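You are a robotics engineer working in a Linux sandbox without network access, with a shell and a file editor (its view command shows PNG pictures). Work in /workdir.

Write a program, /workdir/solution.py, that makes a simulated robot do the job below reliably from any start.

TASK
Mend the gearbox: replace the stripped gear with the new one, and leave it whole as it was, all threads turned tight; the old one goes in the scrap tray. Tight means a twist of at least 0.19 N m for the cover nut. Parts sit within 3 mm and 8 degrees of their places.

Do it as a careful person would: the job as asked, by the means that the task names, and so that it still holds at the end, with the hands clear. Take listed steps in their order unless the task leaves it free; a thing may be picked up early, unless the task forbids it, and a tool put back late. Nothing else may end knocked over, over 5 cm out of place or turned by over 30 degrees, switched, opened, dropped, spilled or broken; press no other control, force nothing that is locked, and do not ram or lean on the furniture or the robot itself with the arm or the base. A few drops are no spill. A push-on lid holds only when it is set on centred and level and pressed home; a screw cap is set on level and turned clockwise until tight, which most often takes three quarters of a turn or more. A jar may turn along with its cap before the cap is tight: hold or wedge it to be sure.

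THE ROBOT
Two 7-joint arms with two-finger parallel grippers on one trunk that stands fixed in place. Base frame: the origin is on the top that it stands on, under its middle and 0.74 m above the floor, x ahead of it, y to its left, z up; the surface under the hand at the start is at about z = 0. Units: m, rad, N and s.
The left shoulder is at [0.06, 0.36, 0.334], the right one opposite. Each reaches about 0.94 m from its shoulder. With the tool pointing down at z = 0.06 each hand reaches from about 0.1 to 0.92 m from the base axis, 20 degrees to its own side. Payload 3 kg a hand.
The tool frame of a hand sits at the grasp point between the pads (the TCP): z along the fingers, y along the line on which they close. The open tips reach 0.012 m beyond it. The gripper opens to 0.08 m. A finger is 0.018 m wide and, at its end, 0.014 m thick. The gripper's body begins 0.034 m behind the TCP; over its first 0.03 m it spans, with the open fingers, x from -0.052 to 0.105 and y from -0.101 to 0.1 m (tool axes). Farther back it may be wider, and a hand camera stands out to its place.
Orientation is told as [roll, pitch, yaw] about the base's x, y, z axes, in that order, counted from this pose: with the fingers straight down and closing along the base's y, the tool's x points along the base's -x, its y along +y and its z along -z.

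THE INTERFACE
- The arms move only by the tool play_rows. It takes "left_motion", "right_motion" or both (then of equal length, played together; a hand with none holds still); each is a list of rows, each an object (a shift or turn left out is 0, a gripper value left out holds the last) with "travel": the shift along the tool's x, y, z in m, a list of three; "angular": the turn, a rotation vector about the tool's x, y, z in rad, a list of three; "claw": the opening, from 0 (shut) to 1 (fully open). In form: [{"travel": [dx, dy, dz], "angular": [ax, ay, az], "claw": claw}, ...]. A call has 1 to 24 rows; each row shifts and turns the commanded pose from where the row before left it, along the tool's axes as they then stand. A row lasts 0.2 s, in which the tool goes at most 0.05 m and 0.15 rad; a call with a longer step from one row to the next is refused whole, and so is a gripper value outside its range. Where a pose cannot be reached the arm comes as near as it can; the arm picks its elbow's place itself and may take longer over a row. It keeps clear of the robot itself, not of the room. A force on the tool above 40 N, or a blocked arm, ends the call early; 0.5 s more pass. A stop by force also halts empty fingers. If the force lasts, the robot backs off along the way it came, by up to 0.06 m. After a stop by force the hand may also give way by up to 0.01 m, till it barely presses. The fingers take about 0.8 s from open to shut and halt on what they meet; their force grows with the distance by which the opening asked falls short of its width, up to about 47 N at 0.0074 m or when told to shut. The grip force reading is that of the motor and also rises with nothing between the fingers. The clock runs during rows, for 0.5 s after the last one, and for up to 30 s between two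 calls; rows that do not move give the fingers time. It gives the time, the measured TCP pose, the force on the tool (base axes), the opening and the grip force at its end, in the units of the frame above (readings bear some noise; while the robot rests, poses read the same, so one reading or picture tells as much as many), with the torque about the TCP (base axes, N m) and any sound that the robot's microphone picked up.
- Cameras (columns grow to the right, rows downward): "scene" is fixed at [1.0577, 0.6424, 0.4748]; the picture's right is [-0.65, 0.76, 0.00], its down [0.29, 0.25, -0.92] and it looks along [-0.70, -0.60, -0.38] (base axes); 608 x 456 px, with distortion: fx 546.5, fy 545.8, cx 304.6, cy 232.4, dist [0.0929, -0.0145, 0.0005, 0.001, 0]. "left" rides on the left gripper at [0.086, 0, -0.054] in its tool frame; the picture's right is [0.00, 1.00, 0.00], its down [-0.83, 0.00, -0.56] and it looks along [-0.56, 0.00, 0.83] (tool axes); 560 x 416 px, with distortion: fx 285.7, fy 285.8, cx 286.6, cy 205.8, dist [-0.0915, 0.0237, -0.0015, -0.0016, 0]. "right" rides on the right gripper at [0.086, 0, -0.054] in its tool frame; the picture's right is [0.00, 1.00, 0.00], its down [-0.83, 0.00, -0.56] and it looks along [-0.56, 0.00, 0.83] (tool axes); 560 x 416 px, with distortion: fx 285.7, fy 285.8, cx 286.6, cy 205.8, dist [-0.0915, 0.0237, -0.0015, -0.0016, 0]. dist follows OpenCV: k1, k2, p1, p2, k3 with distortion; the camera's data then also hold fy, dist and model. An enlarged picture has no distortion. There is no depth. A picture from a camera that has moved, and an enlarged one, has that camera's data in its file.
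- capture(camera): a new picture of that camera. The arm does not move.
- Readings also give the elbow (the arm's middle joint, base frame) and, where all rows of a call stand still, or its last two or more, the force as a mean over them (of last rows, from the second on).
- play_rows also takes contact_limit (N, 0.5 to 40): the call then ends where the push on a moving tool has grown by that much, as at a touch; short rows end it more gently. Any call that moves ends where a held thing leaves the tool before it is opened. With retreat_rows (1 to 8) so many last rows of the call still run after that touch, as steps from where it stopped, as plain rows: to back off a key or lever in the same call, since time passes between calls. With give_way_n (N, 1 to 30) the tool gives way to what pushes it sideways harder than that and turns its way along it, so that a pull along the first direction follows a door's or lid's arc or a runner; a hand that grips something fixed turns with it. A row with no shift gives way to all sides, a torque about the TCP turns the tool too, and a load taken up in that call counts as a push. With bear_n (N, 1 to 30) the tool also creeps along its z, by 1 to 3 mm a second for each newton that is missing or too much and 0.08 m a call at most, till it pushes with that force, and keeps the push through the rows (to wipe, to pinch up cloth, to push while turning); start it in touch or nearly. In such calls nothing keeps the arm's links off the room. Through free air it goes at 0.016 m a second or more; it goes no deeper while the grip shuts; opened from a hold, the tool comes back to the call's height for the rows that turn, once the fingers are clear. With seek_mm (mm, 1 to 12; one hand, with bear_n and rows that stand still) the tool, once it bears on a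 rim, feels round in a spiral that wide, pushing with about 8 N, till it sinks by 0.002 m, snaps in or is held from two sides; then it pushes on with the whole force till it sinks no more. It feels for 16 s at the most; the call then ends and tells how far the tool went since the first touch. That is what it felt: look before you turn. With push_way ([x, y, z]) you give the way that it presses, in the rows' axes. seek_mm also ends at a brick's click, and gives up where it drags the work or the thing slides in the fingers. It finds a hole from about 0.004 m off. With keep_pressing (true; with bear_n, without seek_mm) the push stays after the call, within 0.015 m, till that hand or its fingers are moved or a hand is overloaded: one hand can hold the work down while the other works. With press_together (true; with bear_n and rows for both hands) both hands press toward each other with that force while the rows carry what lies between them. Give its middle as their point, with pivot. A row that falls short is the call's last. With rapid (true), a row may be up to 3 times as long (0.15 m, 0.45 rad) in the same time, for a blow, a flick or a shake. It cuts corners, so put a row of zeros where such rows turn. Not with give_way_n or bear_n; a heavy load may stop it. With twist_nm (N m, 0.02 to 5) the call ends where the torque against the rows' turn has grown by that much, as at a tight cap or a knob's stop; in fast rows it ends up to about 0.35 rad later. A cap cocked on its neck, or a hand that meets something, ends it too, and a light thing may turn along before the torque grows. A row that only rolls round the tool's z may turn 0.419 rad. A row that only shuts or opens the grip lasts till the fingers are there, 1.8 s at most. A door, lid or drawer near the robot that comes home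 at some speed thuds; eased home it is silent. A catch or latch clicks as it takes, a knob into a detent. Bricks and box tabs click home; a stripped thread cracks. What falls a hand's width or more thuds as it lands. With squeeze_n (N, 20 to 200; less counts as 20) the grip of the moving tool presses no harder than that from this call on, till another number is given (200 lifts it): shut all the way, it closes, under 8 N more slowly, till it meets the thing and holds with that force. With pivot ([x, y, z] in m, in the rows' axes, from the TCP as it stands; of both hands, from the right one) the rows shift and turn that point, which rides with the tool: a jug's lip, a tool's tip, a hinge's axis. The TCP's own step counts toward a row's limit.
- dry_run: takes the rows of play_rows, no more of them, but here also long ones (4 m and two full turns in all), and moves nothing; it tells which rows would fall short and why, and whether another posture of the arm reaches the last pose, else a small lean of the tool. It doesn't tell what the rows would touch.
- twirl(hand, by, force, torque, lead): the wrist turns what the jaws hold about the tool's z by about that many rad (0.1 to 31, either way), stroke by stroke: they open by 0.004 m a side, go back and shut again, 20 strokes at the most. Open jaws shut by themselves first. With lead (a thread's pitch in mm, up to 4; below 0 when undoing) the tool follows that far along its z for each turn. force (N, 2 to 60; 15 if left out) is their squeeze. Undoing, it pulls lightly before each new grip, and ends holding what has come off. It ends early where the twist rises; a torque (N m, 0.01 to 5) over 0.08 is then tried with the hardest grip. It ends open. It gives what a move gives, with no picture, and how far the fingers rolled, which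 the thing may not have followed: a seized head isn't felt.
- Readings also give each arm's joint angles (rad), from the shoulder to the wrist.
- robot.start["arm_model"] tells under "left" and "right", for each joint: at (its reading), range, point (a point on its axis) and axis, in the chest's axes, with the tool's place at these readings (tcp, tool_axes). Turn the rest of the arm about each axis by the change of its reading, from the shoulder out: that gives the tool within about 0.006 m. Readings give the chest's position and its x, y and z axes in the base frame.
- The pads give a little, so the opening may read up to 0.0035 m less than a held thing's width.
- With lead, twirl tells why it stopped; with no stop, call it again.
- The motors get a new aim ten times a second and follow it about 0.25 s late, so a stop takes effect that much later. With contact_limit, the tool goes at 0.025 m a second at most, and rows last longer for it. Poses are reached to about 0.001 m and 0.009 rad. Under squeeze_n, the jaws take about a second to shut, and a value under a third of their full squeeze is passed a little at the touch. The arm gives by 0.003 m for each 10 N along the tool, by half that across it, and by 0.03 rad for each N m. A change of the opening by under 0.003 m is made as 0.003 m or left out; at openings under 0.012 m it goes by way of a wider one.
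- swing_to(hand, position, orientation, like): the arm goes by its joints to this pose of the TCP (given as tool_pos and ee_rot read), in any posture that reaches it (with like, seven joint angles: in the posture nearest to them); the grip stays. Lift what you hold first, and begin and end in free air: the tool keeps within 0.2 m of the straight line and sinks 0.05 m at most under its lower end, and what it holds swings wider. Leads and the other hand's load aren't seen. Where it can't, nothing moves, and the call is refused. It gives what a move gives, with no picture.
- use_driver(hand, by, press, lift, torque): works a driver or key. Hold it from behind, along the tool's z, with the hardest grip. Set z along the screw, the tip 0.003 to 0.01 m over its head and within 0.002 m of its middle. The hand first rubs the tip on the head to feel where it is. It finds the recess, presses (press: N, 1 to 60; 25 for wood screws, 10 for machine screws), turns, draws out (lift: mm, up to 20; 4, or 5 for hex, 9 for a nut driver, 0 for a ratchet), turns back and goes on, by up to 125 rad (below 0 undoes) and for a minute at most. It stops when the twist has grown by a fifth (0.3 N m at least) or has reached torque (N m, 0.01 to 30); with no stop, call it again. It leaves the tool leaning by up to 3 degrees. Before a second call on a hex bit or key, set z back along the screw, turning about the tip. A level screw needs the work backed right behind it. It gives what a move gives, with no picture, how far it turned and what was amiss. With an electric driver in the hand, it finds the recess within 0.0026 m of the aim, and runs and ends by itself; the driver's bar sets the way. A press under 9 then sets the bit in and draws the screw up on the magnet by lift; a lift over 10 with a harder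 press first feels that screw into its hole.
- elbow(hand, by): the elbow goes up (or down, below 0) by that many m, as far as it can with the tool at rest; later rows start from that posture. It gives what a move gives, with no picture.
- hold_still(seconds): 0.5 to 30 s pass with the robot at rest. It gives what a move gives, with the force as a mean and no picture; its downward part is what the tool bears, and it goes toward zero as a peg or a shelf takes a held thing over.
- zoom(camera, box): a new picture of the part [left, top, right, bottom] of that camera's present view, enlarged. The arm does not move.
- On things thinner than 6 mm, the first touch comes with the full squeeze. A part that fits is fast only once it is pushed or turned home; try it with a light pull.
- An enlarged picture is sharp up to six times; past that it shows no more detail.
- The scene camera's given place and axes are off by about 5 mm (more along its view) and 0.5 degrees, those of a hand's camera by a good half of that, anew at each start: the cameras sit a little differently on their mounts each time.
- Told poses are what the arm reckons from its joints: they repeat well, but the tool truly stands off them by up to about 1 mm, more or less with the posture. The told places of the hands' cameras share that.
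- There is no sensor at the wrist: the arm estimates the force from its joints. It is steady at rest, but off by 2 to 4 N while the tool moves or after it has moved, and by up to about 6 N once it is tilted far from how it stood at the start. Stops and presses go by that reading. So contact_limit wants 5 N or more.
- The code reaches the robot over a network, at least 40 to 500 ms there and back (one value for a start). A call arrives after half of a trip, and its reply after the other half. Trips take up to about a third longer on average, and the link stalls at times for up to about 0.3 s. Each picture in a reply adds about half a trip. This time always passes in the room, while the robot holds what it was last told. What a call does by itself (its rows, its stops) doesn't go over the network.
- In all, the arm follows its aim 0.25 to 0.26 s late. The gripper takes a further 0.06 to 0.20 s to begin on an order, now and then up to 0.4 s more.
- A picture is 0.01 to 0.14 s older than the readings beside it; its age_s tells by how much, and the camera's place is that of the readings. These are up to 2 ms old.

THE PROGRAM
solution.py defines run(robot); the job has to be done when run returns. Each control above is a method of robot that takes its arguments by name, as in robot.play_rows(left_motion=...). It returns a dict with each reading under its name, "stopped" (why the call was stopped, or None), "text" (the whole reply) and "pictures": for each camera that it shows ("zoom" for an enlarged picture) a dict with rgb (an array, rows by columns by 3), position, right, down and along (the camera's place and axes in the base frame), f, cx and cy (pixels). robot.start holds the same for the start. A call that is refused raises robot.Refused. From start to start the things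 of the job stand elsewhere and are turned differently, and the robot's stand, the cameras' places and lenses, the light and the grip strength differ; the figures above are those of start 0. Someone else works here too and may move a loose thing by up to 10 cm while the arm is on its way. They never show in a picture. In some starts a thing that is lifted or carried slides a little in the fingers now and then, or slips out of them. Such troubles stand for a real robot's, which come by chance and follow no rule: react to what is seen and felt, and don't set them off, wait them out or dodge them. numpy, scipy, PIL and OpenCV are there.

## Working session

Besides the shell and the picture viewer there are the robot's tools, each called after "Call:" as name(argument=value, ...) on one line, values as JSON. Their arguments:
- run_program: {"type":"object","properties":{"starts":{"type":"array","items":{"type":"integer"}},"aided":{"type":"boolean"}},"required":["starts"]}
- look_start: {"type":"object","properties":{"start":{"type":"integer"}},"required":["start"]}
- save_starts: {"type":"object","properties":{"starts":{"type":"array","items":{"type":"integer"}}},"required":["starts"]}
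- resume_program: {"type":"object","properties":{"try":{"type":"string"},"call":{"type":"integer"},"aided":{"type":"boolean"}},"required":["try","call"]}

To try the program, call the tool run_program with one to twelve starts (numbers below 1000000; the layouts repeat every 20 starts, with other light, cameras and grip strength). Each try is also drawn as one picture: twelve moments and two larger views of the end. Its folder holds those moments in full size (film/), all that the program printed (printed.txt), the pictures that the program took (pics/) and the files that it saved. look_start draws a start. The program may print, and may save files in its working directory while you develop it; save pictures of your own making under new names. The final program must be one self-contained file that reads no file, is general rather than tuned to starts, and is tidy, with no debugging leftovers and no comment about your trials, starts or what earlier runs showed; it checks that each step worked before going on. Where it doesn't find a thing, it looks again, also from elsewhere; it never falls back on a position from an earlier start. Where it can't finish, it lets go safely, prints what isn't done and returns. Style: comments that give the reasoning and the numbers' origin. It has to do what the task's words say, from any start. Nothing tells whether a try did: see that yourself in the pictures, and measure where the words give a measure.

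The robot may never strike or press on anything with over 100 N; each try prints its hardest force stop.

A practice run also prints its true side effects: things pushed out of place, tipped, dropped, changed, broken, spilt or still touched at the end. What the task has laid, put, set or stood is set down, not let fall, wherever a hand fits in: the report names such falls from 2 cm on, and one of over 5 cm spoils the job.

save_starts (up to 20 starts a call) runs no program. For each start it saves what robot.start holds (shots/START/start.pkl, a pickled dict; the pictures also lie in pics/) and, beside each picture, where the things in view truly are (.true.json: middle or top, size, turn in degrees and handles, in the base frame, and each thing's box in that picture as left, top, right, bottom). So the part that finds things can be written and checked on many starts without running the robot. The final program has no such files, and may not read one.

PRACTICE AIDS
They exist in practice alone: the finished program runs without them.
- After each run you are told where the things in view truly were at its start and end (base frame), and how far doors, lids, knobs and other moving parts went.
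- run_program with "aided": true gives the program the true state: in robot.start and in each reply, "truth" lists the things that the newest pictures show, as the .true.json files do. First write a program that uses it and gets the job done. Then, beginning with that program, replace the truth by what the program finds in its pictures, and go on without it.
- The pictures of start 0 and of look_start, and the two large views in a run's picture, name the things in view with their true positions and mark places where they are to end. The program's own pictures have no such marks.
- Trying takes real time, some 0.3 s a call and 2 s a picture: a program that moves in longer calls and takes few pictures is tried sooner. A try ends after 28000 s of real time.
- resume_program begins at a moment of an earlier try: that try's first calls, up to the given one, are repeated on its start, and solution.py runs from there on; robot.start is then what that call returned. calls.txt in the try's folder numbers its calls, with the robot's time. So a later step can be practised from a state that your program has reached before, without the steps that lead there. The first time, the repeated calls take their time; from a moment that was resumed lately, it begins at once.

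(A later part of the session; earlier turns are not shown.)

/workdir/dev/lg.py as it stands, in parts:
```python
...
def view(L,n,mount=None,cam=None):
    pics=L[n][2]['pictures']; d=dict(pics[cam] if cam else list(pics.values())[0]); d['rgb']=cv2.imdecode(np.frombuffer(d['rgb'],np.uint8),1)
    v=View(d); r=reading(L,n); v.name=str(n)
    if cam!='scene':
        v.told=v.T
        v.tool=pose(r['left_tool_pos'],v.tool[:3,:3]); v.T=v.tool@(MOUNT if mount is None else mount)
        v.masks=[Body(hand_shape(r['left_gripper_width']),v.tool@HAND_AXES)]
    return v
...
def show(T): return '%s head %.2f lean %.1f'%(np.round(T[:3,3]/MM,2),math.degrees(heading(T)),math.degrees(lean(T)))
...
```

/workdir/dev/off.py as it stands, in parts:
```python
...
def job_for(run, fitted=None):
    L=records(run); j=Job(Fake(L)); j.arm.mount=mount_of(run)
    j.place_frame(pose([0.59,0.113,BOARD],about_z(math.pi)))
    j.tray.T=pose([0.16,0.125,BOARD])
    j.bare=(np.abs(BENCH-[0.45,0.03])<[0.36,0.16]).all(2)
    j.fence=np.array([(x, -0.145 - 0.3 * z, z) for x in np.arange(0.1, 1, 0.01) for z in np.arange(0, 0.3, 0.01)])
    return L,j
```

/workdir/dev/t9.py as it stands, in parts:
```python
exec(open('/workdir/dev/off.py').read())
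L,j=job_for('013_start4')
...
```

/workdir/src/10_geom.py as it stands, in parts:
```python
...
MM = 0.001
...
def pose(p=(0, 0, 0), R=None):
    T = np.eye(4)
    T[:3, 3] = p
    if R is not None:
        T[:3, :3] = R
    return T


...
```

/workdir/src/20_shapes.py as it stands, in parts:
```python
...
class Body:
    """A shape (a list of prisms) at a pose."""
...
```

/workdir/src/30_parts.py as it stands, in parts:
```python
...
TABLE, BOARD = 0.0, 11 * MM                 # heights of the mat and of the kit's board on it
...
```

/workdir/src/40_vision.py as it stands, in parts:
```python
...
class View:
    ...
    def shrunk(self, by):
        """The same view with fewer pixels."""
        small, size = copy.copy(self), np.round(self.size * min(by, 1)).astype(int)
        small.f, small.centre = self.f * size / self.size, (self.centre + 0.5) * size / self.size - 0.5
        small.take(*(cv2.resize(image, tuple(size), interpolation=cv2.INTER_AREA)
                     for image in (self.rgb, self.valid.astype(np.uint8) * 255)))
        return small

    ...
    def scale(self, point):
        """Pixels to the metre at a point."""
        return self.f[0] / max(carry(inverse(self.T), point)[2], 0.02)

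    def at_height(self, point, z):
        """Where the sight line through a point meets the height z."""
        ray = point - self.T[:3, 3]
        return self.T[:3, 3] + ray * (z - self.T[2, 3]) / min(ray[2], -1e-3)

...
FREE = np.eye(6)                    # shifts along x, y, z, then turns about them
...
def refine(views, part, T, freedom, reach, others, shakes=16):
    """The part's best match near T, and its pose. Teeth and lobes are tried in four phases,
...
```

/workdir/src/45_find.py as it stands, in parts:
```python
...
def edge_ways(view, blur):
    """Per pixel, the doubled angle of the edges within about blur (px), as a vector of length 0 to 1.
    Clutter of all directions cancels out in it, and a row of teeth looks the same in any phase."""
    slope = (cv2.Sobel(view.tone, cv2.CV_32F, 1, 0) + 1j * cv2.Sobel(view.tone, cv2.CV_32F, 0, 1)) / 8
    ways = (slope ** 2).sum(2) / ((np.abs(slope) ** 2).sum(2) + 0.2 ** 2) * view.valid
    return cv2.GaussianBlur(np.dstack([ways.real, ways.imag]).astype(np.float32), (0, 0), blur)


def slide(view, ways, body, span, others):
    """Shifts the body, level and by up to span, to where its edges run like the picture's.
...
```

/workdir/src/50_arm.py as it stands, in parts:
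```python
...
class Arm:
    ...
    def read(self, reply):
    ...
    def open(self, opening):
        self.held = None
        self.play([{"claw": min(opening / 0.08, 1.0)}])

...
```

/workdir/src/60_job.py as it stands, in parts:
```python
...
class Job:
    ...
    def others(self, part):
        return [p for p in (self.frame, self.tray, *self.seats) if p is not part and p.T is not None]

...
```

```bash
cd /workdir && sed -n 1,330p src/60_job.py
```

```text
# --------------------------------------------------------------------------------------
# The job
# --------------------------------------------------------------------------------------

LEAD = 1 * MM / (2 * math.pi)   # per rad: the studs' thread has a pitch of 1 mm, and a nut runs six turns on it
STROKE = math.radians(300)      # the last joint's range allows this much at a time
THREAD_TOP = BOARD + 97 * MM    # where a nut's foot rests before the thread has caught
TIPS_UP = 0.45          # a nut that is let go with less lean drops onto its foot; the other parts do so from more
TIGHT = 0.28            # N m: half as much again as asked; the pads slip at 0.4 to 0.55
# Hand poses (x, y, yaw) from which the bench is seen from all sides.
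LOOKOUTS = [(0.47, 0.12, 0.0), (0.5, 0.12, -math.pi), (0.62, 0.2, -1.6), (0.65, 0.04, 1.2), (0.76, 0.15, -math.pi)]


def meshing(seat, teeth, pinion):
    """The seat's pose, turned so that a wheel on it has a gap where the pinion has a tooth."""
    line = math.atan2(*(pinion - seat)[1::-1, 3])
    phase = (heading(pinion) - line - math.pi) * PINION_TEETH
    return pose(seat[:3, 3], about_z(line + (math.pi - phase) / teeth))


def stood(T, z):
    return pose([*T[:2, 3], z], about_z(heading(T)))


def around(point, radius):
    return point + radius * np.vstack([np.eye(3), -np.eye(3)])


class Job:
    def __init__(self, robot):
        self.robot, self.arm = robot, Arm(robot, "left")
        self.frame, self.tray, self.cover, self.output = frame(), tray(), cover(), output_gear()
        self.old, self.new = middle_gear("stripped gear", BROWN, 0.75), middle_gear("new gear", GREY)
        self.nuts = [nut("first nut"), nut("second nut")]
        self.seats = {self.cover: COVER_SEAT, self.output: OUTPUT_SEAT, self.old: MIDDLE_SEAT,
                      self.new: MIDDLE_SEAT, **dict(zip(self.nuts, NUT_SEATS))}
        self.fitted = set(self.seats) - {self.new}      # the parts that are in the gearbox
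        self.pinions = {}                               # for a gear: the pinion that it must mesh with, in the frame
        self.side_view = None
        self.bare = np.zeros(BENCH.shape[:2], bool)     # where the board was bare when last seen
        self.board_colour = None
        self.fence = np.zeros((0, 3))                   # points that keep the hand off the leaflet

    def others(self, part):
        return [p for p in (self.frame, self.tray, *self.seats) if p is not part and p.T is not None]

    def obstacles(self, part):
        return np.vstack([self.fence] + [carry(p.T, p.surface) for p in self.others(part)])

    # ---- Looking ---------------------------------------------------------------------

    def stations(self, point):
        """Tool poses from which the camera faces the point from 0.28 m. Those across
        the gearbox come first, since they see into it and, with the flat ones, under it."""
        obstacles = self.obstacles(None)
        for dip, yaw in [*itertools.product((0, -20), (-90, 90)), *itertools.product((0, -20), (0, 180, -45, 135, 45, -135))]:
            R = about_z(heading(self.frame.T) + math.radians(yaw)) @ TOOL_DOWN @ spin([0, math.radians(dip), 0])
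            T = self.arm.lifted(pose(point - R @ (MOUNT[:3, 3] + 0.28 * MOUNT[:3, 2]), R))
            if room(T, 0.08, obstacles, BOARD) > 0.015:
                yield T

    def look_out(self, near=None, first=0):
        """Wide views: from all round a given place, if there is one, then of the whole bench."""
        close = [] if near is None else list(self.stations(np.r_[near[:2], 0.04]))[:7]
        for station in close + [eased(tool_down([x, y, 0.3], yaw)) for x, y, yaw in LOOKOUTS[first:] + LOOKOUTS[:first]]:
            self.arm.travel(station, 0.08)
            yield self.arm.look()

    def spots(self, view, part):
        """The likeliest places of a part in a wide view. One that has gone missing is
        most likely within 10 cm of where it was, and may lie at any level of the gearbox."""
        others = self.others(part)
        if part.T is None or part is self.tray:
            return likely_spots(view, part, BOARD, others, 3)
        chance = 0.2 + np.exp(-0.5 * (np.linalg.norm(BENCH - part.centre()[:2], axis=2) / 0.1) ** 2)
        on_frame = (np.abs((BENCH - self.frame.T[:2, 3]) @ self.frame.T[:2, :2]) < [0.09, 0.035]).all(2)
        high = [spot for rise in (0.005, 0.027, 0.048) for spot in likely_spots(view, part, DECK + rise, others, 2, chance * on_frame)]
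        return sorted(likely_spots(view, part, BOARD, others, 4, chance) + high, key=lambda spot: -spot[0])[:7]

    def search(self, part, views=None):
        """Finds a part in the first of the wide views that shows it, however it lies."""
        others = self.others(part)
        twins = [p.centre() for p in others if p.shape is part.shape]
        for wide in views or self.look_out(part.centre()):
            best = (part.enough, None, None)
            for _, spot, floor in self.spots(wide, part):
                close = self.arm.look(around(spot, 1.6 * part.radius))
                score, T = find(close, part, spot, floor, others)
                if score > best[0] and all(np.linalg.norm(carry(T, part.middle) - twin) > 0.012 for twin in twins):
                    best = score, T, close
                if best[0] > CLEAR:
                    break
            if best[2] and self.confirm(part, *best[1:]):
                return
        raise Trouble(f"the {part.name} is nowhere to be seen")

    def confirm(self, part, T, first):
        """Looks from another side at what the first view showed at T: a print or a shadow won't
        pass for the part twice, and two views give its depth. Returns whether it is there."""
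        if part is self.tray:           # nothing else is like it, and the arm has little room round it
            part.T = T
            return True
        others, centre, corners = self.others(part), carry(T, part.middle), carry(T, part.corners)

        def merit(station):
            eye = (station @ MOUNT)[:3, 3]
            hidden = np.any([other.hides(corners + MM * UP, eye) for other in others], axis=0).mean()
            return min(np.linalg.norm(unit(eye - centre) - unit(first.T[:3, 3] - centre)), 0.6) - hidden

        self.arm.travel(max(self.stations(centre), key=merit, default=self.arm.aim))
        second = self.arm.look(around(centre, part.radius + 12 * MM))
        score, again = find(second, part, centre, part.lowest(T), others)
        if score < 0.9 * part.enough or np.linalg.norm(carry(again, part.middle) - centre) > 0.02:
            return False
        centre = crossing([(first.T[:3, 3], centre), (second.T[:3, 3], carry(again, part.middle))])
        part.T = best_of(refine([first, second], part, shifted(S, centre - carry(S, part.middle)), FREE, 2 * MM, others, 0)
                         for S in (T, again))[1]
        # It may have fallen back onto its shaft or stud.
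        off = inverse(self.frame.T @ self.seats[part]) @ part.T
        self.fitted.discard(part)
        if lean(off) < 0.08 and np.linalg.norm(off[:2, 3]) < 2.5 * MM and abs(off[2, 3]) < 0.02:
            self.fitted.add(part)
        return True

    def see(self, part, freedom=FREE):
        """Measures a part near where it is thought to be. Returns whether it is there."""
        view = self.arm.look(carry(part.T, part.corners + 6 * MM * np.sign(part.corners - part.middle)))
        others = self.others(part)
        score, T = refine([view], part, part.T, freedom, 2.5 * MM, others)
        if score < CLEAR:
            # A round part that lies another way matches in part, so all ways have to compete.
            rests = [part.T[:3, :3]] + (part.rests if part.teeth and part not in self.fitted else [])
            score, T = best_of([(score, T), find(view, part, part.centre(), part.lowest(), others, rests)])
        if score > part.enough:
            part.T = T
        return score > part.enough

    def centre_on(self, part, wrist):
        """Takes the open hand, which is round a nut on its stud, onto the nut's axis and to that angle of
        the last joint. On the way it looks from two opposite sides, which cancels the camera's errors."""
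        views = []
        for angle in (wrist - math.copysign(math.pi, wrist), wrist):
            self.arm.roll(wrist_angle(self.arm.aim) - angle)
            views.append(self.arm.look(around(part.centre(), part.radius + 5 * MM)))
        score, T = refine(views, part, part.T, LEVEL, 2.5 * MM, self.others(part))
        if score > part.enough:
            part.T = T
            self.arm.go(with_wrist(carry(T, part.grip), wrist), step=SLOW)
        return score > part.enough

    def see_held(self):
        """Measures how the part sits in the fingers now. Returns whether that could be seen."""
        part = self.arm.held
        view = self.arm.look(around(part.centre(), part.radius + 5 * MM))
        # If it has slid, it has most likely slid down.
        for slid in (0, 4, 8):
            score, T = refine([view], part, shifted(part.T, -slid * MM * UP), FREE, 2 * MM, [])
            if score > part.enough:
                part.T = T
                self.arm.hold(part)
                return True
        return False

    def see_frame(self):
        """Measures the frame, which stands loose and creeps under small pushes."""
        view = self.arm.look(carry(self.frame.T, self.frame.corners))
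        others = self.others(self.frame)
        score, T = refine([view], self.frame, self.frame.T, FLAT, 2.5 * MM, others)
        if score < self.frame.enough:
            return None
        # One view is vague along its line of sight; the one from the side makes up for that while it holds.
        if self.side_view and np.linalg.norm((T - self.frame.T)[:3, 3]) < 0.7 * MM:
            body = Body(FRAME, T)
            fit([view, self.side_view], body, FLAT, 1 * MM, others)
            T = body.T
        self.place_frame(T)
        return view

    def place_frame(self, T):
        for part in self.fitted:
            part.T = T @ (self.seats[part] if part.T is None else inverse(self.frame.T) @ part.T)
        self.frame.T = T

    def find_gearbox(self, views):
        """Finds the frame with all that is in it."""
        box = gearbox([(part, self.seats[part]) for part in self.fitted])
        held = [self.arm.held] if self.arm.held else []
        for view in views:
            for _, spot, _ in likely_spots(view, box, BOARD, held, 2):
                score, T = find(view, box, spot, BOARD, held)
                if score > box.enough:
                    # Its two ends are much alike. Once it is known which is which, they don't swap.
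                    angle = heading(T)
                    if self.frame.T is not None:
                        angle = heading(self.frame.T) + wrap(angle - heading(self.frame.T), math.pi)
                    self.place_frame(pose([*T[:2, 3], BOARD], about_z(angle)))
                    self.side_view = None
                    return
        raise Trouble("the gearbox is nowhere to be seen")

    def survey(self):
        """Finds the things, and the camera's true place on the hand."""
        right = Arm(self.robot, "right")
        right.go(shifted(right.aim, UP * (0.45 - right.aim[2, 3])), tool_down([0.45, -0.3, 0.45], 0), step=0.045)
        if not any(self.calibrate(self.look_out(first=first)) for first in range(3)):
            raise Trouble("the pictures of the gearbox don't agree")
        self.search(self.new, self.noting(self.look_out()))
        self.search(self.tray, self.noting(self.look_out(first=1)))

    def calibrate(self, wide_views):
        """Finds the gearbox and turns the camera round it: whatever then seems to move is the mount's
        error. It also learns grey from the cover. Returns whether the pictures agreed."""
        self.find_gearbox(wide_views)
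        box = gearbox([(part, self.seats[part]) for part in self.fitted])
        box.T = self.frame.T
        views = [self.arm.look(carry(box.T, box.corners))]
        for angle in np.linspace(WRIST_HIGH - 0.3, WRIST_LOW + 0.3, 4):
            self.arm.travel(with_wrist([*box.T[:2, 3], 0.2], angle))
            views.append(self.arm.look(carry(box.T, box.corners)))
        mount = calibrate(views, [find(v, box, box.centre(), BOARD, [], [box.T[:3, :3]])[1] for v in views], box)
        # Only the boss on the cover, which is off centre, tells the gearbox's ends apart.
        ends = (box.T, box.T @ pose(R=about_z(math.pi)))
        score, T = best_of((match(views, Body(COVER[1:], T @ COVER_SEAT)), T) for T in ends)
        if min(score, match(views, box)) < box.enough:
            return False
        self.place_frame(refine(views, box, T, FLAT, 1 * MM, [], shakes=0)[1])
        plate = carry(T, [(x * MM, y * MM, 90 * MM) for x in (-55, -45, 30, 40, 50) for y in (-12, 0, 12)])
        grey = np.median(np.vstack([view.sample(view.rgb, plate) for view in views]), axis=0)
        self.arm.mount, self.arm.cast = mount, grey / grey.mean()
        ring = carry(T, along_outline(slab(230, 130, 20) * MM, 5 * MM)[0] @ np.eye(3)[:2])
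        board = np.median(np.vstack([view.sample(view.rgb, ring, [box]) for view in views]), axis=0) / self.arm.cast
        self.board_colour = board / board.sum()
        return True

    def note_board(self, view):
        """Notes where the view shows bare board: coloured as round the gearbox, and as light as its surroundings."""
        others, colours = self.others(None), view.colours()
        light = cv2.GaussianBlur(view.rgb[..., 1], (0, 0), 1)
        even = np.abs(light / (cv2.medianBlur(light, 61) + 1.0) - 1) < 0.25
        bare = on_bench(view, even & (likeness(colours, self.board_colour) > 0.5), BOARD, others) > 0.9
        self.bare = np.where(on_bench(view, view.valid, BOARD, others) > 0.9, bare, self.bare)
        # The leaflet stands just behind the board's right edge, and leans away from it.
        edge = np.percentile(BENCH[self.bare][:, 1], 0.5) - 0.015 if self.bare.any() else 0.0
        self.fence = np.array([(x, edge - 0.3 * z, z) for x in np.arange(0.1, 1, 0.01) for z in np.arange(0, 0.3, 0.01)])

    def noting(self, views):
        for view in views:
            self.note_board(view)
            yield view

    def inspect(self):
        """Looks into the gearbox from the side, and measures the frame."""
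        for _ in range(3):
            sides = [tool_down([*self.frame.T[:2, 3], CARRY], heading(self.frame.T) + a) for a in (-1.57, 1.57)]
            self.arm.travel(min(sides, key=lambda T: abs(wrist_angle(T) + 0.8)), 0.06)
            self.side_view = None
            self.side_view = self.see_frame()
            if self.side_view:
                return
            self.find_gearbox(self.look_out(self.frame.centre()))
        raise Trouble("the frame can't be measured")

    # ---- Choosing poses --------------------------------------------------------------

    def handiest(self, options, part, floor=BOARD, least=1.5 * MM):
        """Of these (cost, tool pose, width), the pose and width that have room and that
        lean and turn the hand least. Both are None if the hand can get to none."""
        obstacles, aim, best = self.obstacles(part), self.arm.aim, (math.inf, None, None)
        options = [(cost + 3 * tilt(T), T, width) for cost, T, width in options if tilt(T) < MOST_TILT]
        for cost, T, width in sorted(options, key=lambda option: option[0]):
            if cost >= best[0]:
                break
            gap = room(T, width + PLAY, obstacles, floor)
            if gap > least:
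                wrist = wrist_angle(T)
                cost += 0.1 * abs(wrist - wrist_angle(aim)) + 0.5 * np.linalg.norm(T[:3, 2] - aim[:3, 2])
                cost += 2 * (not WRIST_LOW < wrist < WRIST_HIGH) + 3 * max(0, 1 - gap / 0.015)
                if cost < best[0]:
                    best = cost, T, width
        return best[1:]

    def grasp_for(self, part, missed):
        """The tool pose at which to take a part, unlike those that have missed, and the width there."""
        if part in self.nuts and part in self.fitted:
            return with_wrist(carry(part.T, part.grip), WRIST_LOW + math.pi), part.width
        # Small measured leans are the measurement's own error.
        T = part.T if lean(part.T) > 0.06 else stood(part.T, part.T[2, 3])
        usual = [(0, tool, part.width) for tool in usual_grasps(part, T)]
        for options in (usual, [] if part in self.fitted else pinches(part)):
            options = [option for option in options if not any(alike(option[1], miss, 6 * MM, 0.3) for miss in missed)]
            grasp, width = self.handiest(options, part, part.lowest())
            if grasp is not None:
                break
        return grasp, width

    def parking(self):
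        """The tool pose that puts the held part on bare board, near the gearbox but out of the way.
        The part comes down as nearly upright as the hand's lean allows, and then tips onto its
        foot or its side; a nut that lay on its head is upright after two such goes."""
        part, in_hand, width = self.arm.held, self.arm.in_hand, self.arm.opening
        margin = cv2.distanceTransform(self.bare.astype(np.uint8), cv2.DIST_L2, 5) * CELL
        spots = sorted(BENCH[::4, ::4][margin[::4, ::4] > 0.03], key=lambda s: np.linalg.norm(s - self.frame.T[:2, 3]))
        taken = KDTree(np.vstack([carry(p.T, p.corners)[:, :2] for p in self.others(part)]))
        obstacles, down = self.obstacles(part), plumb(self.arm.aim)[:3, :3]
        righting = turn_vector(shortest_turn(down @ in_hand[:3, 2], UP))

        def free(T):
            outline = carry(T @ in_hand, part.corners[::3])[:, :2]
            cells = np.round((outline - BENCH[0, 0]) / CELL).astype(int).clip(0, np.array(margin.shape) - 1)
            # 5 cm between the parts lets the open fingers in at any of them.
            if margin[cells[:, 0], cells[:, 1]].min() < 0.015 or taken.query(outline)[0].min() < 0.05:
                return False
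            # It must be possible to take it again: from above if it stands, else from the other side.
            rest = T @ in_hand
            if lean(rest) < TIPS_UP:
                again = usual_grasps(part, stood(rest, BOARD))
            else:
                again = [pose(T[:3, 3], about_z(math.pi) @ T[:3, :3])]
            return any(room(tool, width + PLAY, obstacles, BOARD - 2 * MM) > 0.01 for tool in again)

        for angle in np.arange(min(np.linalg.norm(righting), MOST_TILT), -MOST_TILT, -0.05):
            R = spin(unit(righting) * angle) @ down
            height = BOARD - part.lowest(pose(R=R) @ in_hand)
            for spot in spots if off_floor(pose(height * UP, R), width + PLAY, BOARD - 2 * MM) else ():
                tools = [pose([*spot, height], about_z(turn) @ R) for turn in np.radians(range(0, 360, 30))]
                tool, _ = self.handiest([(0, T, width) for T in filter(free, tools)], part, BOARD - 2 * MM, 0.012)
                if tool is not None:
                    return tool
        raise Trouble(f"there is no free place for the {part.name}")
```

```bash
cd /workdir && sed -n 331,800p src/60_job.py
```

```text
    # ---- Taking and putting down -----------------------------------------------------

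    def approach(self, part, missed):
        """Brings the open hand before the part, wherever that is by now. Returns the grasp and the width there."""
        sightings, searched = 0, False
        for attempt in range(8):
            grasp, width = self.grasp_for(part, missed)
            if grasp is not None:
                settled = sightings > 1 or sightings and alike(backed(grasp, HOVER), self.arm.aim, 0.01, 0.3)
                self.arm.travel(backed(grasp, HOVER), width + PLAY)
                if settled:
                    return grasp, width
                # If the part is hidden from here, the search that has just found it will have to do.
                if self.see(part, LEVEL if part in self.fitted else FREE) or searched:
                    sightings += 1
                    continue
            if part in self.fitted and attempt == 0:
                self.find_gearbox(self.look_out(self.frame.centre()))
            else:
                self.search(part)
                sightings, searched = 0, True
        raise Trouble(f"the hand can't get at the {part.name}")

    def take(self, part):
        """Grips the part and lifts it clear."""
        missed = []
        for _ in range(6):
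            grasp, width = self.approach(part, missed)
            if self.grip(part, grasp, width):
                break
            missed.append(grasp)
            self.arm.go(backed(self.arm.aim, HOVER), step=SLOW)
        else:
            raise Trouble(f"the {part.name} can't be gripped")
        if part in self.nuts and part in self.fitted:
            self.unscrew(part)
        self.fitted.discard(part)
        self.arm.hold(part)
        way = self.way_out(part)
        clear = shifted(self.arm.aim, way)
        for _ in range(3):
            if not self.arm.feel(clear, 4 * MM, 2 * TOUCH):
                return
            self.arm.feel(shifted(self.arm.aim, -3 * MM * unit(way)))
        raise Trouble(f"the {part.name} is stuck")

    def grip(self, part, grasp, width):
        """Feels in to the grasp and shuts the fingers. Returns whether they have the part."""
        screwed = part in self.nuts and part in self.fitted
        self.arm.feel(grasp, 4 * MM, 2 * TOUCH)
        if not alike(self.arm.at, grasp, 3 * MM, 0.05) or screwed and not self.centre_on(part, WRIST_LOW):
            return False
        self.arm.shut(200 if screwed else SQUEEZE)
        if not max(width - 8 * MM, EMPTY) < self.arm.opening < width + 4 * MM:
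            self.arm.open(width + PLAY)
            return False
        return True

    def way_out(self, part):
        """The shift that takes the gripped part clear: back along the hand, till it is over the
        studs' tips if it is in the gearbox, and more flatly if it lies under the deck."""
        back = -self.arm.aim[:3, 2]
        if part.lowest() > DECK - 0.01:
            return back * max(OVER_STUDS - part.lowest(), 0.01) / back[2]
        ways = [unit(back * [1, 1, rise]) for rise in (1, 0.5, 0.2, 0.05)]
        corners = carry(part.T, part.corners) + 3 * MM * UP
        return 0.03 * min(ways, key=lambda way: self.frame.hides(corners, part.centre() + way).sum())

    def unscrew(self, part):
        """Turns the gripped nut off its stud, and ends holding it."""
        for _ in range(14):
            # The hand rises with the nut as far as the thread goes.
            rising = self.arm.aim[2, 3] - part.grip[2] < THREAD_TOP - LEAD * STROKE / 2
            self.arm.roll(-STROKE, -LEAD * STROKE * rising)
            low = self.arm.aim
            # Drawn up by 2.5 mm, the arm pulls with 8 N on a nut that is still on the thread.
            if not rising:
                self.arm.play(self.arm.rows_to(shifted(low, 2.5 * MM * UP), 1 * MM) + [{}])
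            pull = -self.arm.unload(part.width + 9 * MM)[0]
            if not rising:
                self.arm.go(low)
                if pull < 2:
                    self.arm.shut()
                    part.T = self.arm.at @ pose(R=TOOL_DOWN) @ pose(-part.grip)
                    return
            self.arm.roll(STROKE)
            self.arm.shut()
        raise Trouble(f"the {part.name} doesn't come off")

    def set_down(self, tool, floor):
        """Lowers the held part to that tool pose till it stands on the floor, and lets go.
        Returns False, and still holds the part, if something is in the way."""
        part, above = self.arm.held, self.arm.aim
        doubt = 4 * MM if self.see_held() else 0.025
        tool = shifted(tool, UP * (floor - part.lowest(tool @ self.arm.in_hand)))
        # The mat is 11 mm below the board, should the part have missed that.
        if not self.arm.feel(shifted(tool, (doubt + MM) * UP), 4 * MM) and not self.arm.feel(shifted(tool, -16 * MM * UP)):
            raise Trouble(f"the {part.name} finds nothing to stand on")
        if self.arm.at[2, 3] - tool[2, 3] > doubt:
            self.arm.go(above, step=SLOW)
            return False
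        self.let_go()
        if 0.03 < lean(part.T) < TIPS_UP:
            part.T = stood(part.T, floor)
        if not self.see(part):
            self.search(part)
        return True

    def let_go(self):
        self.arm.open(self.arm.opening + PLAY)
        self.arm.go(eased(backed(self.arm.aim, HOVER)), step=SLOW)

    def park(self):
        """Puts the held part on the board."""
        part, tool = self.arm.held, self.parking()
        self.arm.travel(shifted(tool, HOVER * UP))
        if self.set_down(tool, BOARD):
            return True
        self.bare &= np.linalg.norm(BENCH - tool[:2, 3], axis=2) > part.radius
        return False

    def scrap(self):
        """Stands the held part in the tray."""
        part, floor = self.arm.held, BOARD + 4 * MM
        if not self.sits_true(part):
            self.park()
            return False
        for _ in range(4):
            spot = self.tray.T[:3, 3] + 0.01 * about_z(facing(self.tray.T))[:, 0]       # a little easier to reach
            self.arm.travel(eased(with_wrist([*spot[:2], 0.12], 0)))
            was = self.tray.T
            if not self.see(self.tray):
                self.search(self.tray)
            elif np.linalg.norm((self.tray.T - was)[:2, 3]) < 0.005:
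                return self.set_down(eased(with_wrist([*spot[:2], floor + part.grip[2]], 0)), floor) and self.in_tray(part)
        raise Trouble("the scrap tray can't be measured")

    def in_tray(self, part):
        """Looks at the tray once more, since it may have been moved while the part came down."""
        self.arm.travel(eased(with_wrist([*self.tray.T[:2, 3], 0.12], 0)))
        if not self.see(self.tray):
            self.search(self.tray)
        return (np.abs(carry(inverse(self.tray.T), part.centre())) < [0.05, 0.04, 0.025]).all()

    # ---- Putting together ------------------------------------------------------------

    def seat_tool(self, part):
        """The tool pose that puts the held part on its seat."""
        seat = self.frame.T @ self.seats[part]
        if part in self.nuts:
            tool = with_wrist(seat[:3, 3], WRIST_HIGH - 0.03)
            return shifted(tool, seat[:3, 3] - (tool @ self.arm.in_hand)[:3, 3])
        if part in self.pinions:
            seat = meshing(seat, part.teeth, self.frame.T @ self.pinions[part])
        turns = np.linspace(0, 2 * math.pi, part.teeth or 1, endpoint=False)
        tools = [seat @ pose(R=about_z(turn)) @ inverse(self.arm.in_hand) for turn in turns]
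        return self.handiest([(0, tool, part.width) for tool in tools], part)[0]

    def sits_true(self, part):
        """Whether the held part hangs as it was gripped, near enough to be fitted."""
        in_hand = self.arm.in_hand
        off = carry(in_hand, part.grip)
        return lean(in_hand) > math.pi - 0.07 and np.abs(off).max() < 5 * MM

    def over_seat(self, part):
        """Brings the held part to 9 mm over the studs' tips, in line with its seat. Returns the tool
        pose on the seat, or None if the part must be gripped afresh."""
        for _ in range(3):
            tool = self.seat_tool(part) if self.sits_true(part) else None
            if tool is None:
                break
            # Right under the cover, the frame would be hidden from the camera.
            across = self.frame.T[:3, 1]
            aside = across * math.copysign(0.08 * (part is self.cover), (self.arm.aim - self.frame.T)[:3, 3] @ across)
            self.arm.travel(shifted(tool, aside + UP * (CARRY - tool[2, 3])))
            if not self.see_frame():
                self.find_gearbox(self.look_out(self.frame.centre()))
                continue
            tool = self.seat_tool(part) if self.see_held() and self.sits_true(part) else None
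            if tool is not None:
                self.arm.travel(shifted(tool, UP * (OVER_STUDS - BOARD - self.seats[part][2, 3])))
            return tool
        return None

    def fit_in(self):
        """Lowers the held gear or cover onto its seat."""
        part = self.arm.held
        tool = self.over_seat(part)
        if tool is None:
            self.park()
            return False
        above = self.arm.aim
        # Should tooth land on tooth, the gear is turned by quarters of a tooth.
        for quarter in (0, 1, -1, 2) if part.teeth else (0,):
            turned = pose(tool[:3, 3], about_z(quarter * math.pi / 2 / (part.teeth or 1)) @ tool[:3, :3])
            if quarter:
                self.arm.go(shifted(turned, UP * (self.arm.aim[2, 3] + 3 * MM - tool[2, 3])), step=SLOW)
            self.arm.feel(shifted(turned, -4 * MM * UP))
            short = self.arm.at[2, 3] - tool[2, 3]
            if short < 1.5 * MM:
                self.let_go()
                self.fitted.add(part)
                return self.is_seated(part)
            if short > 12 * MM:         # more than the teeth are high: it has missed its shaft
                break
        self.arm.feel(above, 4 * MM, 2 * TOUCH)
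        return False

    def is_seated(self, part):
        self.inspect()
        if not self.see(part, LEVEL):
            return False
        off = inverse(self.frame.T @ self.seats[part]) @ part.T
        return np.linalg.norm(off[:3, 3]) < 1.5 * MM and (part.teeth > 0 or abs(heading(off)) < 0.05)

    def see_pinion(self, gear, shape, T):
        """Notes how the pinion at T stands, with which the gear will have to mesh."""
        view = self.arm.look(around(carry(T, [0, 0, shape[0].z1]), 0.018))
        others = [Body([prism for prism in p.shape if prism.rims], p.T) for p in self.others(None)]
        self.pinions[gear] = inverse(self.frame.T) @ tooth_phase([view], shape, T, others)[1]

    def screw_on(self):
        """Sets the held nut on its stud and turns it tight."""
        part = self.arm.held
        tool = self.over_seat(part)
        if tool is None:
            self.park()
            return False
        # The nut slips 4 mm over the stud's point, and rests on the thread 6 mm above its seat.
        above = self.arm.aim
        self.arm.feel(tool, 1 * MM)
        if self.arm.at[2, 3] - tool[2, 3] > 8 * MM:
            self.arm.seek()
        if self.arm.at[2, 3] - tool[2, 3] > 8 * MM:
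            self.arm.go(above, step=SLOW)
            return False
        # The first stroke, about the nut's own axis, catches the thread. Then the hand is centred on it.
        self.arm.roll(STROKE, LEAD * STROKE + 0.5 * MM, 0.14, self.arm.in_hand[:3, 3] * [1, 1, 0])
        self.arm.open(part.width + 14 * MM)
        self.fitted.add(part)
        tight = self.centre_on(part, WRIST_HIGH) and self.run_down(part)
        # A nut that has jammed on the way is tight too, so its height is checked.
        seat = BOARD + self.seats[part][2, 3]
        if tight:
            part.T = shifted(part.T, UP * (seat - part.T[2, 3]))
            tight = self.centre_on(part, WRIST_LOW) and part.T[2, 3] < seat + 2 * MM
        self.arm.go(backed(self.arm.aim, HOVER), step=SLOW)
        return tight

    def run_down(self, part):
        """Turns the nut between the open fingers down its thread. Returns whether it came tight."""
        turned = STROKE
        while turned < 10 * 2 * math.pi:
            # The thread is five turns long at least. From there on the hand turns slowly, since the stop comes late.
            early, start = turned + STROKE < 5.1 * 2 * math.pi, wrist_angle(self.arm.aim)
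            stroke = start - WRIST_LOW
            self.arm.shut(SQUEEZE if early else 200)
            if early:
                self.arm.roll(stroke, LEAD * stroke)
            elif self.arm.roll(stroke - 0.15, LEAD * stroke * (turned < 6 * 2 * math.pi), 0.08, twist_nm=0.25):
                # The reading ripples by as much as stopped the turn, so the nut's twist is measured afresh.
                self.arm.roll(0.12, rate=0.06)
            if self.arm.unload(part.width + 9 * MM)[1] > TIGHT and not early:
                return True
            turned += start - wrist_angle(self.arm.aim)
            if wrist_angle(self.arm.aim) < WRIST_LOW + 1:
                self.arm.roll(wrist_angle(self.arm.aim) - WRIST_HIGH)
        return False

    # ---- The steps -------------------------------------------------------------------

    def bring(self, part, put):
        """Takes the part and puts it away with put, which tells whether that worked."""
        for _ in range(12):
            try:
                if self.arm.held is None:
                    self.take(part)
                if put():
                    return
            except Slipped:
                print(f"The {part.name} has slipped out of the fingers.")
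                self.arm.open(part.width + PLAY)
                self.search(part)
        raise Trouble(f"the {part.name} won't go to its place")

    def fit_new_gear(self):
        self.inspect()
        self.see_pinion(self.new, MOTOR_PINION, self.frame.T @ pose([MOTOR_SHAFT * MM, 0, 0]))
        self.bring(self.new, self.fit_in)

    def fit_output_gear(self):
        self.see_pinion(self.output, MIDDLE_PINION, self.new.T)
        self.bring(self.output, self.fit_in)

    def steps(self):
        return [("find the things", self.survey),
                *[(f"take the {n.name} off", lambda n=n: self.bring(n, self.park)) for n in self.nuts],
                ("take the cover off", lambda: self.bring(self.cover, self.park)),
                ("take the output gear out", lambda: self.bring(self.output, self.park)),
                ("put the stripped gear in the tray", lambda: self.bring(self.old, self.scrap)),
                ("fit the new gear", self.fit_new_gear),
                ("fit the output gear", self.fit_output_gear),
                ("fit the cover", lambda: self.bring(self.cover, self.fit_in)),
                *[(f"screw the {n.name} tight", lambda n=n: self.bring(n, self.screw_on)) for n in self.nuts]]

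    def withdraw(self):
        """Puts down whatever is still held, and takes the hand clear."""
        with contextlib.suppress(Trouble, Slipped, self.robot.Refused):
            if self.arm.held:
                self.park()
        with contextlib.suppress(Trouble, Slipped, self.robot.Refused):
            if not self.arm.held:
                self.arm.open(self.arm.opening + 10 * MM)
            self.arm.go(eased(shifted(self.arm.aim, UP * (0.28 - self.arm.aim[2, 3]))))


def run(robot):
    job = Job(robot)
    steps = job.steps()
    for done, (name, step) in enumerate(steps):
        try:
            step()
        except (Trouble, robot.Refused) as why:
            print(f"Stopped, because {why}. Not done: {'; '.join(name for name, _ in steps[done:])}.")
            break
        print(f"Done: {name}.")
    job.withdraw()
```

```bash
cd /workdir && cat dev/lg.py dev/hook.py dev/off.py dev/ed.py dev/build.sh dev/mk.sh && ls dev && python3 dev/lg.py 017_start4 2 16 18 31 33
```

```text
import json, glob, os, sys, pickle, time
for p in sorted(glob.glob('/workdir/src/*.py')): exec(compile(open(p).read(),p,'exec'))
np.set_printoptions(precision=4,suppress=True,linewidth=200)
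def records(run):
    out=[]
    with open(glob.glob(f'/workdir/runs/{run}*/log.pkl')[0],'rb') as f:
        while True:
            try: out.append(pickle.load(f))
            except EOFError: return out
def reading(L,n):
    while 'clock' not in L[n][2] or L[n][0]=='play_rows' and 'left_tool_pos' not in L[n][2]: n-=1
    return L[n][2]
def view(L,n,mount=None,cam=None):
    pics=L[n][2]['pictures']; d=dict(pics[cam] if cam else list(pics.values())[0]); d['rgb']=cv2.imdecode(np.frombuffer(d['rgb'],np.uint8),1)
    v=View(d); r=reading(L,n); v.name=str(n)
    if cam!='scene':
        v.told=v.T
        v.tool=pose(r['left_tool_pos'],v.tool[:3,:3]); v.T=v.tool@(MOUNT if mount is None else mount)
        v.masks=[Body(hand_shape(r['left_gripper_width']),v.tool@HAND_AXES)]
    return v
def overlay(v,bodies=(),s=1,others=(),text=''):
    im=cv2.resize(v.rgb[:,:,::-1],None,fx=s,fy=s,interpolation=cv2.INTER_CUBIC).copy()
    for b in bodies:
        p,w=v.edges(b,[o for o in [*bodies,*others] if o is not b])
        if not len(p): continue
        a=agreement(v,p,w)
        for (x,y),q in zip((v.pixel(p)+0.5)*s-0.5,a): cv2.circle(im,(int(x*16),int(y*16)),14,(0,255,0) if q>0.4 else (255,0,255),-1,cv2.LINE_AA,4)
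    cv2.putText(im,getattr(v,'name','')+' '+text,(3,14),0,0.5,(0,255,255))
    return im
def sheet(ims,cols,out='/workdir/pics/b.png'):
    h=max(i.shape[0] for i in ims);w=max(i.shape[1] for i in ims)
    W=np.zeros((h*((len(ims)+cols-1)//cols),w*cols,3),np.uint8)
    for k,i in enumerate(ims): W[(k//cols)*h:(k//cols)*h+i.shape[0],(k%cols)*w:(k%cols)*w+i.shape[1]]=i
    cv2.imwrite(out,W)
def show(T): return '%s head %.2f lean %.1f'%(np.round(T[:3,3]/MM,2),math.degrees(heading(T)),math.degrees(lean(T)))
import re
def mount_of(run):
    l=[l for l in open(glob.glob(f'/workdir/runs/{run}/log.txt')[0]) if l.strip().startswith('mount')][-1]
    x=[float(a) for a in re.findall(r'-?\d+\.\d*',l)]
    return MOUNT@pose(np.array(x[:3])*MM,spin(x[3:]))
if __name__=='__main__':
    L=records(sys.argv[1]); sheet([overlay(view(L,int(n))) for n in sys.argv[3:]],int(sys.argv[2]))


# ======== development only: log every call and reply ========
import pickle as _pk, time as _time, sys as _sys, traceback as _tb
_run = run
def _line(name, kw, r):
    side = 'right' if 'right_motion' in kw else 'left'
    rows = kw.get(side + '_motion')
    opts = {k: v for k, v in kw.items() if not k.endswith('_motion')}
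    if 'clock' not in r: return '%s %s' % (name, opts)
    return '%s %s %s| t %.0f p %s r %s F %s Tz %s w %s q7 %s %s' % (name.replace('play_rows', 'rows'), len(rows) if rows else '', ''.join('%s=%s ' % (k[:5], v) for k, v in opts.items()), r['clock'], '%.1f %.1f %.1f' % tuple(np.array(r[side+'_tool_pos']) / MM), '%.3f %.3f %.3f' % tuple(r[side+'_ee_rot']), '%.0f %.0f %.0f' % tuple(r[side+'_force']), r[side+'_wrist_torque'][2], r[side+'_gripper_width'], r[side+'_joint angles'][6],
        ' '.join(l for l in r['text'].split('\n') if not l.startswith(('clock', 'left_', 'right_', 'chest', 'truth', 'left joints', 'right joints')))[:200])
def _strip(r):
    r = dict(r); r['pictures'] = {k: {**v, 'rgb': cv2.imencode('.png', v['rgb'])[1].tobytes()} for k, v in r.get('pictures', {}).items()}; return r
def _unstrip(r):
    r = dict(r); r['pictures'] = {k: {**v, 'rgb': cv2.imdecode(np.frombuffer(v['rgb'], np.uint8), 1)} for k, v in r['pictures'].items()}; return r
def _records(path):
    out = []
    with open(path, 'rb') as f:
        while True:
            try: out.append(_pk.load(f))
            except EOFError: return out
class _Log:
    def __init__(s, robot, past=()):
        s.r, s.n, s.past = robot, 0, list(past)
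        s.Refused = robot.Refused
        s.start = _unstrip(s.past[0][2]) if s.past else robot.start
        s.f = open('log.pkl', 'wb'); s.t = open('log.txt', 'w', buffering=1)
        _pk.dump(('start', {}, _strip(s.start)), s.f)
    def __getattr__(s, name):
        def call(**kw):
            s.n += 1
            if s.n < len(s.past):
                assert s.past[s.n][0] == name, (s.n, name, s.past[s.n][0]); r = _unstrip(s.past[s.n][2])
            else: r = getattr(s.r, name)(**kw)
            _pk.dump((name, kw, _strip(r)), s.f); s.f.flush()
            s.t.write('%d [%s] %s\n' % (s.n, '>'.join(f.name for f in _tb.extract_stack()[:-1] if f.name in vars(Job))[-28:], _line(name, kw, r)))
            return r
        return call
def _watch(log, name):
    f = globals()[name]
    def g(*a, **k):
        out = f(*a, **k); caller = _sys._getframe(1).f_code.co_name
        if caller != 'find':
            part = a[1]; T = out[1]; v = a[0][0] if isinstance(a[0], list) else a[0]
            rel = inverse(v.tool) @ T
            log.t.write('      %s<%s %s %.2f at %s head %.1f lean %.1f | in tool %s\n' % (name, caller, getattr(part, 'name', ''), out[0], np.round(T[:3, 3] / MM, 2), math.degrees(heading(T)), math.degrees(lean(T)), np.round(rel[:3, 3] / MM, 2)))
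            if _SHOW: _SHOW(log.n, name, caller, a, out)
        return out
    globals()[name] = g
_SHOW = None
_PAST = None
def run(robot):
    np.set_printoptions(suppress=True)
    log = _Log(robot, _records(_PAST[0])[:_PAST[1] + 1] if _PAST else ())
    for name in ('refine', 'find', 'tooth_phase'): _watch(log, name)
    _gf = Job.grasp_for
    def gf(self, part, missed):
        g, w = _gf(self, part, missed); log.t.write("      grasp %s lean %.0f at %s: %s\n" % (part.name, math.degrees(lean(part.T)), np.round(part.centre() / MM), None if g is None else "%s tilt %.0f cam %.2f q7 %.2f w %.1f" % (np.round(g[:3, 3] / MM), math.degrees(tilt(g)), g[2, 0], wrist_angle(g), w / MM))); return g, w
    Job.grasp_for = gf
    c = calibrate
    def cal(*a):
        m = c(*a); d = inverse(MOUNT) @ m; log.t.write('      mount %s %s\n' % (np.round(d[:3, 3] / MM, 2), np.round(turn_vector(d[:3, :3]), 4))); return m
    globals()['calibrate'] = cal
    t = _time.process_time()
    try: _run(log)
    finally: print('calls', log.n, 'cpu %.0f' % (_time.process_time() - t))

# ---- slip injector ----
class _Slippery:
    """Opens the claw in mid-carry now and then, to imitate a slip."""
    def __init__(s, robot, p, seed, most, only=None):
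        s.r, s.p, s.dice, s.most, s.only = robot, p, np.random.default_rng(seed), most, only
        s.start, s.Refused, s.left, s.was = robot.start, robot.Refused, None, None
    def __getattr__(s, name): return getattr(s.r, name)
    def play_rows(s, **kw):
        arm, rows = _JOB.arm, kw.get('left_motion')
        if arm.held is not s.was:
            s.was = arm.held
            go = arm.held is not None and s.most > 0 and s.dice.random() < s.p and (s.only is None or any(o in arm.held.name for o in s.only))
            s.left = int(s.dice.integers(5, 48)) if go else None
        if rows and s.left is not None and arm.held is not None and 'claw' not in rows[0] and 'bear_n' not in kw:
            if s.left < len(rows) and arm.held.lowest() > BOARD + 4 * MM or s.left < len(rows) and s.left > 2:
                k = s.left; s.left = None; s.most -= 1
                rows = [dict(r) for r in rows[:k + 3]] + [{}]
                rows[k]['claw'] = min(1.0, (arm.opening + 0.012) / 0.08)
                s.r.play_rows(**{**kw, 'left_motion': rows[:24]})
                r = s.r.play_rows(left_motion=[{'claw': 0.0}])
                print('  [injected slip of the %s at %s]' % (arm.held.name, np.round(r['left_tool_pos'], 3)))
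                return {**r, 'stopped': 'injected'}
            s.left = max(s.left - len(rows), 0)
        return s.r.play_rows(**kw)
_INJECT, _JOB = None, None
_job_init, _logged_run = Job.__init__, run
def _init(self, robot):
    global _JOB
    _JOB = self; _job_init(self, robot)
Job.__init__ = _init
def run(robot):
    if _INJECT:
        seed = int(abs(robot.start['left_tool_pos'][0]) * 1e4 + robot.start['pictures']['left']['f'] * 100) + _INJECT[0]
        robot = _Slippery(robot, _INJECT[1], seed, *_INJECT[2:])
    _logged_run(robot)
exec(open('/workdir/dev/lg.py').read().split("if __name__")[0])
exec(open('/workdir/dev/hook.py').read().split("_run = run")[1].split("def _records")[0])
class Fake:
    Refused=RuntimeError
    def __init__(s,L): s.start=_unstrip(L[0][2])
def job_for(run, fitted=None):
    L=records(run); j=Job(Fake(L)); j.arm.mount=mount_of(run)
    j.place_frame(pose([0.59,0.113,BOARD],about_z(math.pi)))
    j.tray.T=pose([0.16,0.125,BOARD])
    j.bare=(np.abs(BENCH-[0.45,0.03])<[0.36,0.16]).all(2)
    j.fence=np.array([(x, -0.145 - 0.3 * z, z) for x in np.arange(0.1, 1, 0.01) for z in np.arange(0, 0.3, 0.01)])
    return L,j
def edit(p, pairs):
    p='/workdir/'+p; s=open(p).read()
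    for a,b in pairs:
        if isinstance(a,tuple):
            i=s.index(a[0]); j=s.index(a[1],i) if a[1] else len(s); s=s[:i]+b+s[j:]
        else:
            assert s.count(a)==1,(p,a,s.count(a)); s=s.replace(a,b)
    open(p,'w').write(s)
#!/bin/bash
# build.sh [dev [past_log call]]
cd /workdir; cat src/*.py > solution.py
if [ "$1" = dev ]; then cat dev/hook.py >> solution.py; fi
if [ -n "$2" ]; then echo "_PAST = ('$2', $3)" >> solution.py; fi
python3 -m py_compile solution.py && rm -rf __pycache__ && wc -l solution.py
#!/bin/bash
cd /workdir; dev/build.sh dev >/dev/null; cat "$@" >> solution.py; python3 -m py_compile solution.py && rm -rf __pycache__
D1.json
D2.json
D3.json
D4.json
ba.py
build.sh
c1.py
e1.py
e2.py
e3.py
e4.py
e5.py
e6.py
ed.py
exp1.py
exp2.py
g1.py
g2.py
g3.py
g4.py
g5.py
hook.py
lg.py
lib.py
mk.sh
mont.py
off.py
src_v1
t1.py
t2.py
t3.py
t4.py
t5.py
t6.py
t7.py
t8.py
t9.py
vis.py
```

View /workdir/pics/b.png

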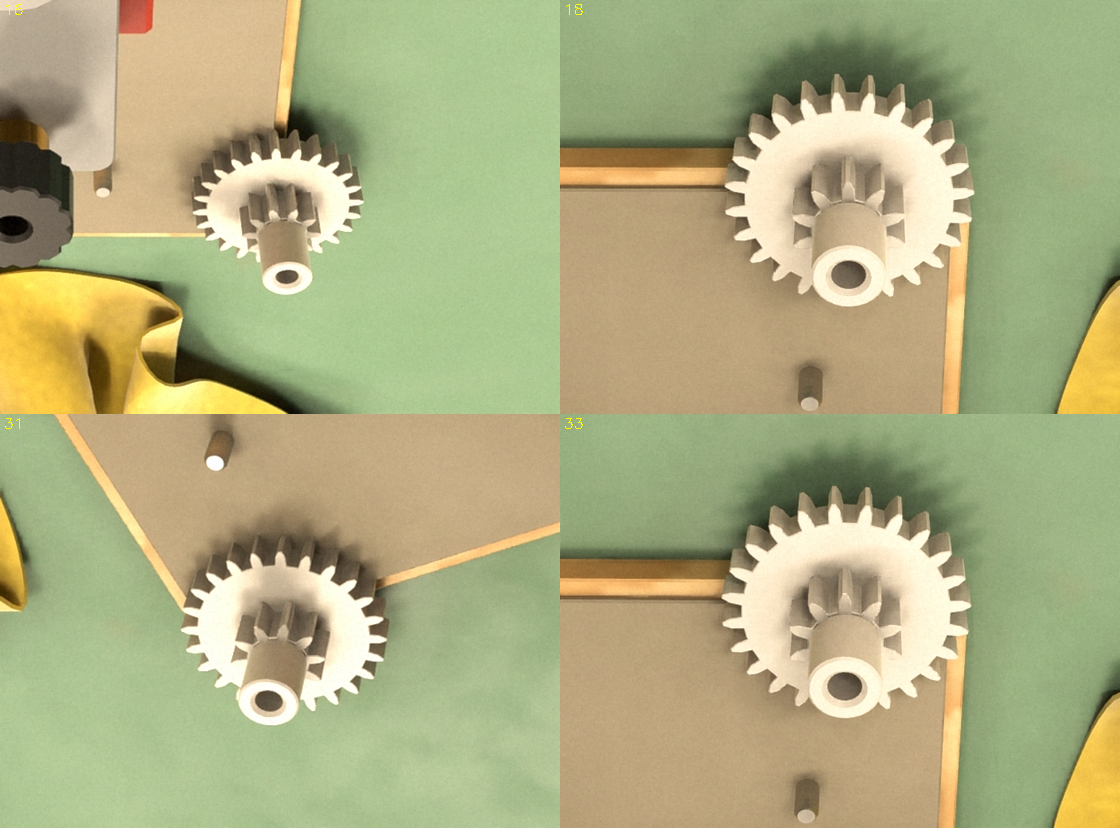

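```bash
cd /workdir && cat > dev/u1.py <<'E'
exec(open('/workdir/dev/off.py').read())
L,j=job_for('017_start4')
part=j.new
for n in (16,18,33,38):
    v=view(L,n,j.arm.mount); spot=np.array([0.783,0.187,0.0277]); others=j.others(part); floor=BOARD
    grain = 0.4 * MM + part.radius / 100
    coarse = v.shrunk(1 / (v.scale(spot) * grain))
    ways, tries = edge_ways(coarse, 1.5 * grain * coarse.scale(spot)), []
    for R in part.rests:
        height = floor - ((part.corners - part.middle) @ R.T)[:, 2].min()
        body = Body(part.shape, pose(v.at_height(spot, height) - R @ part.middle, R))
        tries.append((slide(coarse, ways, body, 0.45 * part.radius + 6 * MM, others), body))
    print(n,'upright',tries[0][0],show(tries[0][1].T), 'rank',sum(t[0]>tries[0][0] for t in tries))
    for s,b in sorted(tries,key=lambda t:-t[0])[:5]: print('    %.3f'%s,show(b.T))
    print('  refine',refine([v],part,pose([0.783,0.187,BOARD]),FREE,2*MM,others)[0])
E
python3 dev/u1.py
```

```text
16 upright 0.10947832826685013 [781.59 185.59  11.  ] head 0.00 lean 0.0 rank 1
    0.120 [792.93 184.94  42.05] head 13.85 lean 144.0
    0.109 [781.59 185.59  11.  ] head 0.00 lean 0.0
    0.109 [761.56 206.27  35.93] head -84.71 lean 90.0
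    0.105 [759.46 192.1   37.06] head 95.29 lean 108.0
    0.095 [783.23 152.37  35.93] head 105.88 lean 90.0
  refine 0.7826550298157805
18 upright 0.08281135726724022 [787.24 185.59  11.  ] head 0.00 lean 0.0 rank 14
    0.162 [767.61 216.4   31.17] head -96.00 lean 54.0
    0.134 [759.2  214.4   31.17] head -72.00 lean 54.0
    0.123 [772.06 178.37  35.93] head 0.00 lean 90.0
    0.120 [815.08 192.27  35.93] head 169.41 lean 90.0
    0.103 [767.67 195.08  25.66] head 55.38 lean 36.0
  refine 0.8362194933747522
33 upright 0.08018223612099418 [787.24 185.59  11.  ] head 0.00 lean 0.0 rank 14
    0.155 [767.68 216.3   31.17] head -96.00 lean 54.0
    0.133 [759.26 214.3   31.17] head -72.00 lean 54.0
    0.125 [772.1  178.31  35.93] head 0.00 lean 90.0
    0.123 [815.12 192.21  35.93] head 169.41 lean 90.0
    0.103 [770.56 197.83  25.66] head 55.38 lean 36.0
  refine 0.8214006387516198
38 upright 0.07739311179931013 [787.24 185.59  11.  ] head 0.00 lean 0.0 rank 18
    0.158 [767.81 216.34  31.17] head -96.00 lean 54.0
    0.144 [760.81 214.34  31.17] head -72.00 lean 54.0
    0.126 [815.2  192.23  35.93] head 169.41 lean 90.0
    0.111 [772.19 178.33  35.93] head 0.00 lean 90.0
    0.107 [770.67 197.86  25.66] head 55.38 lean 36.0
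  refine 0.8283035968670924
```

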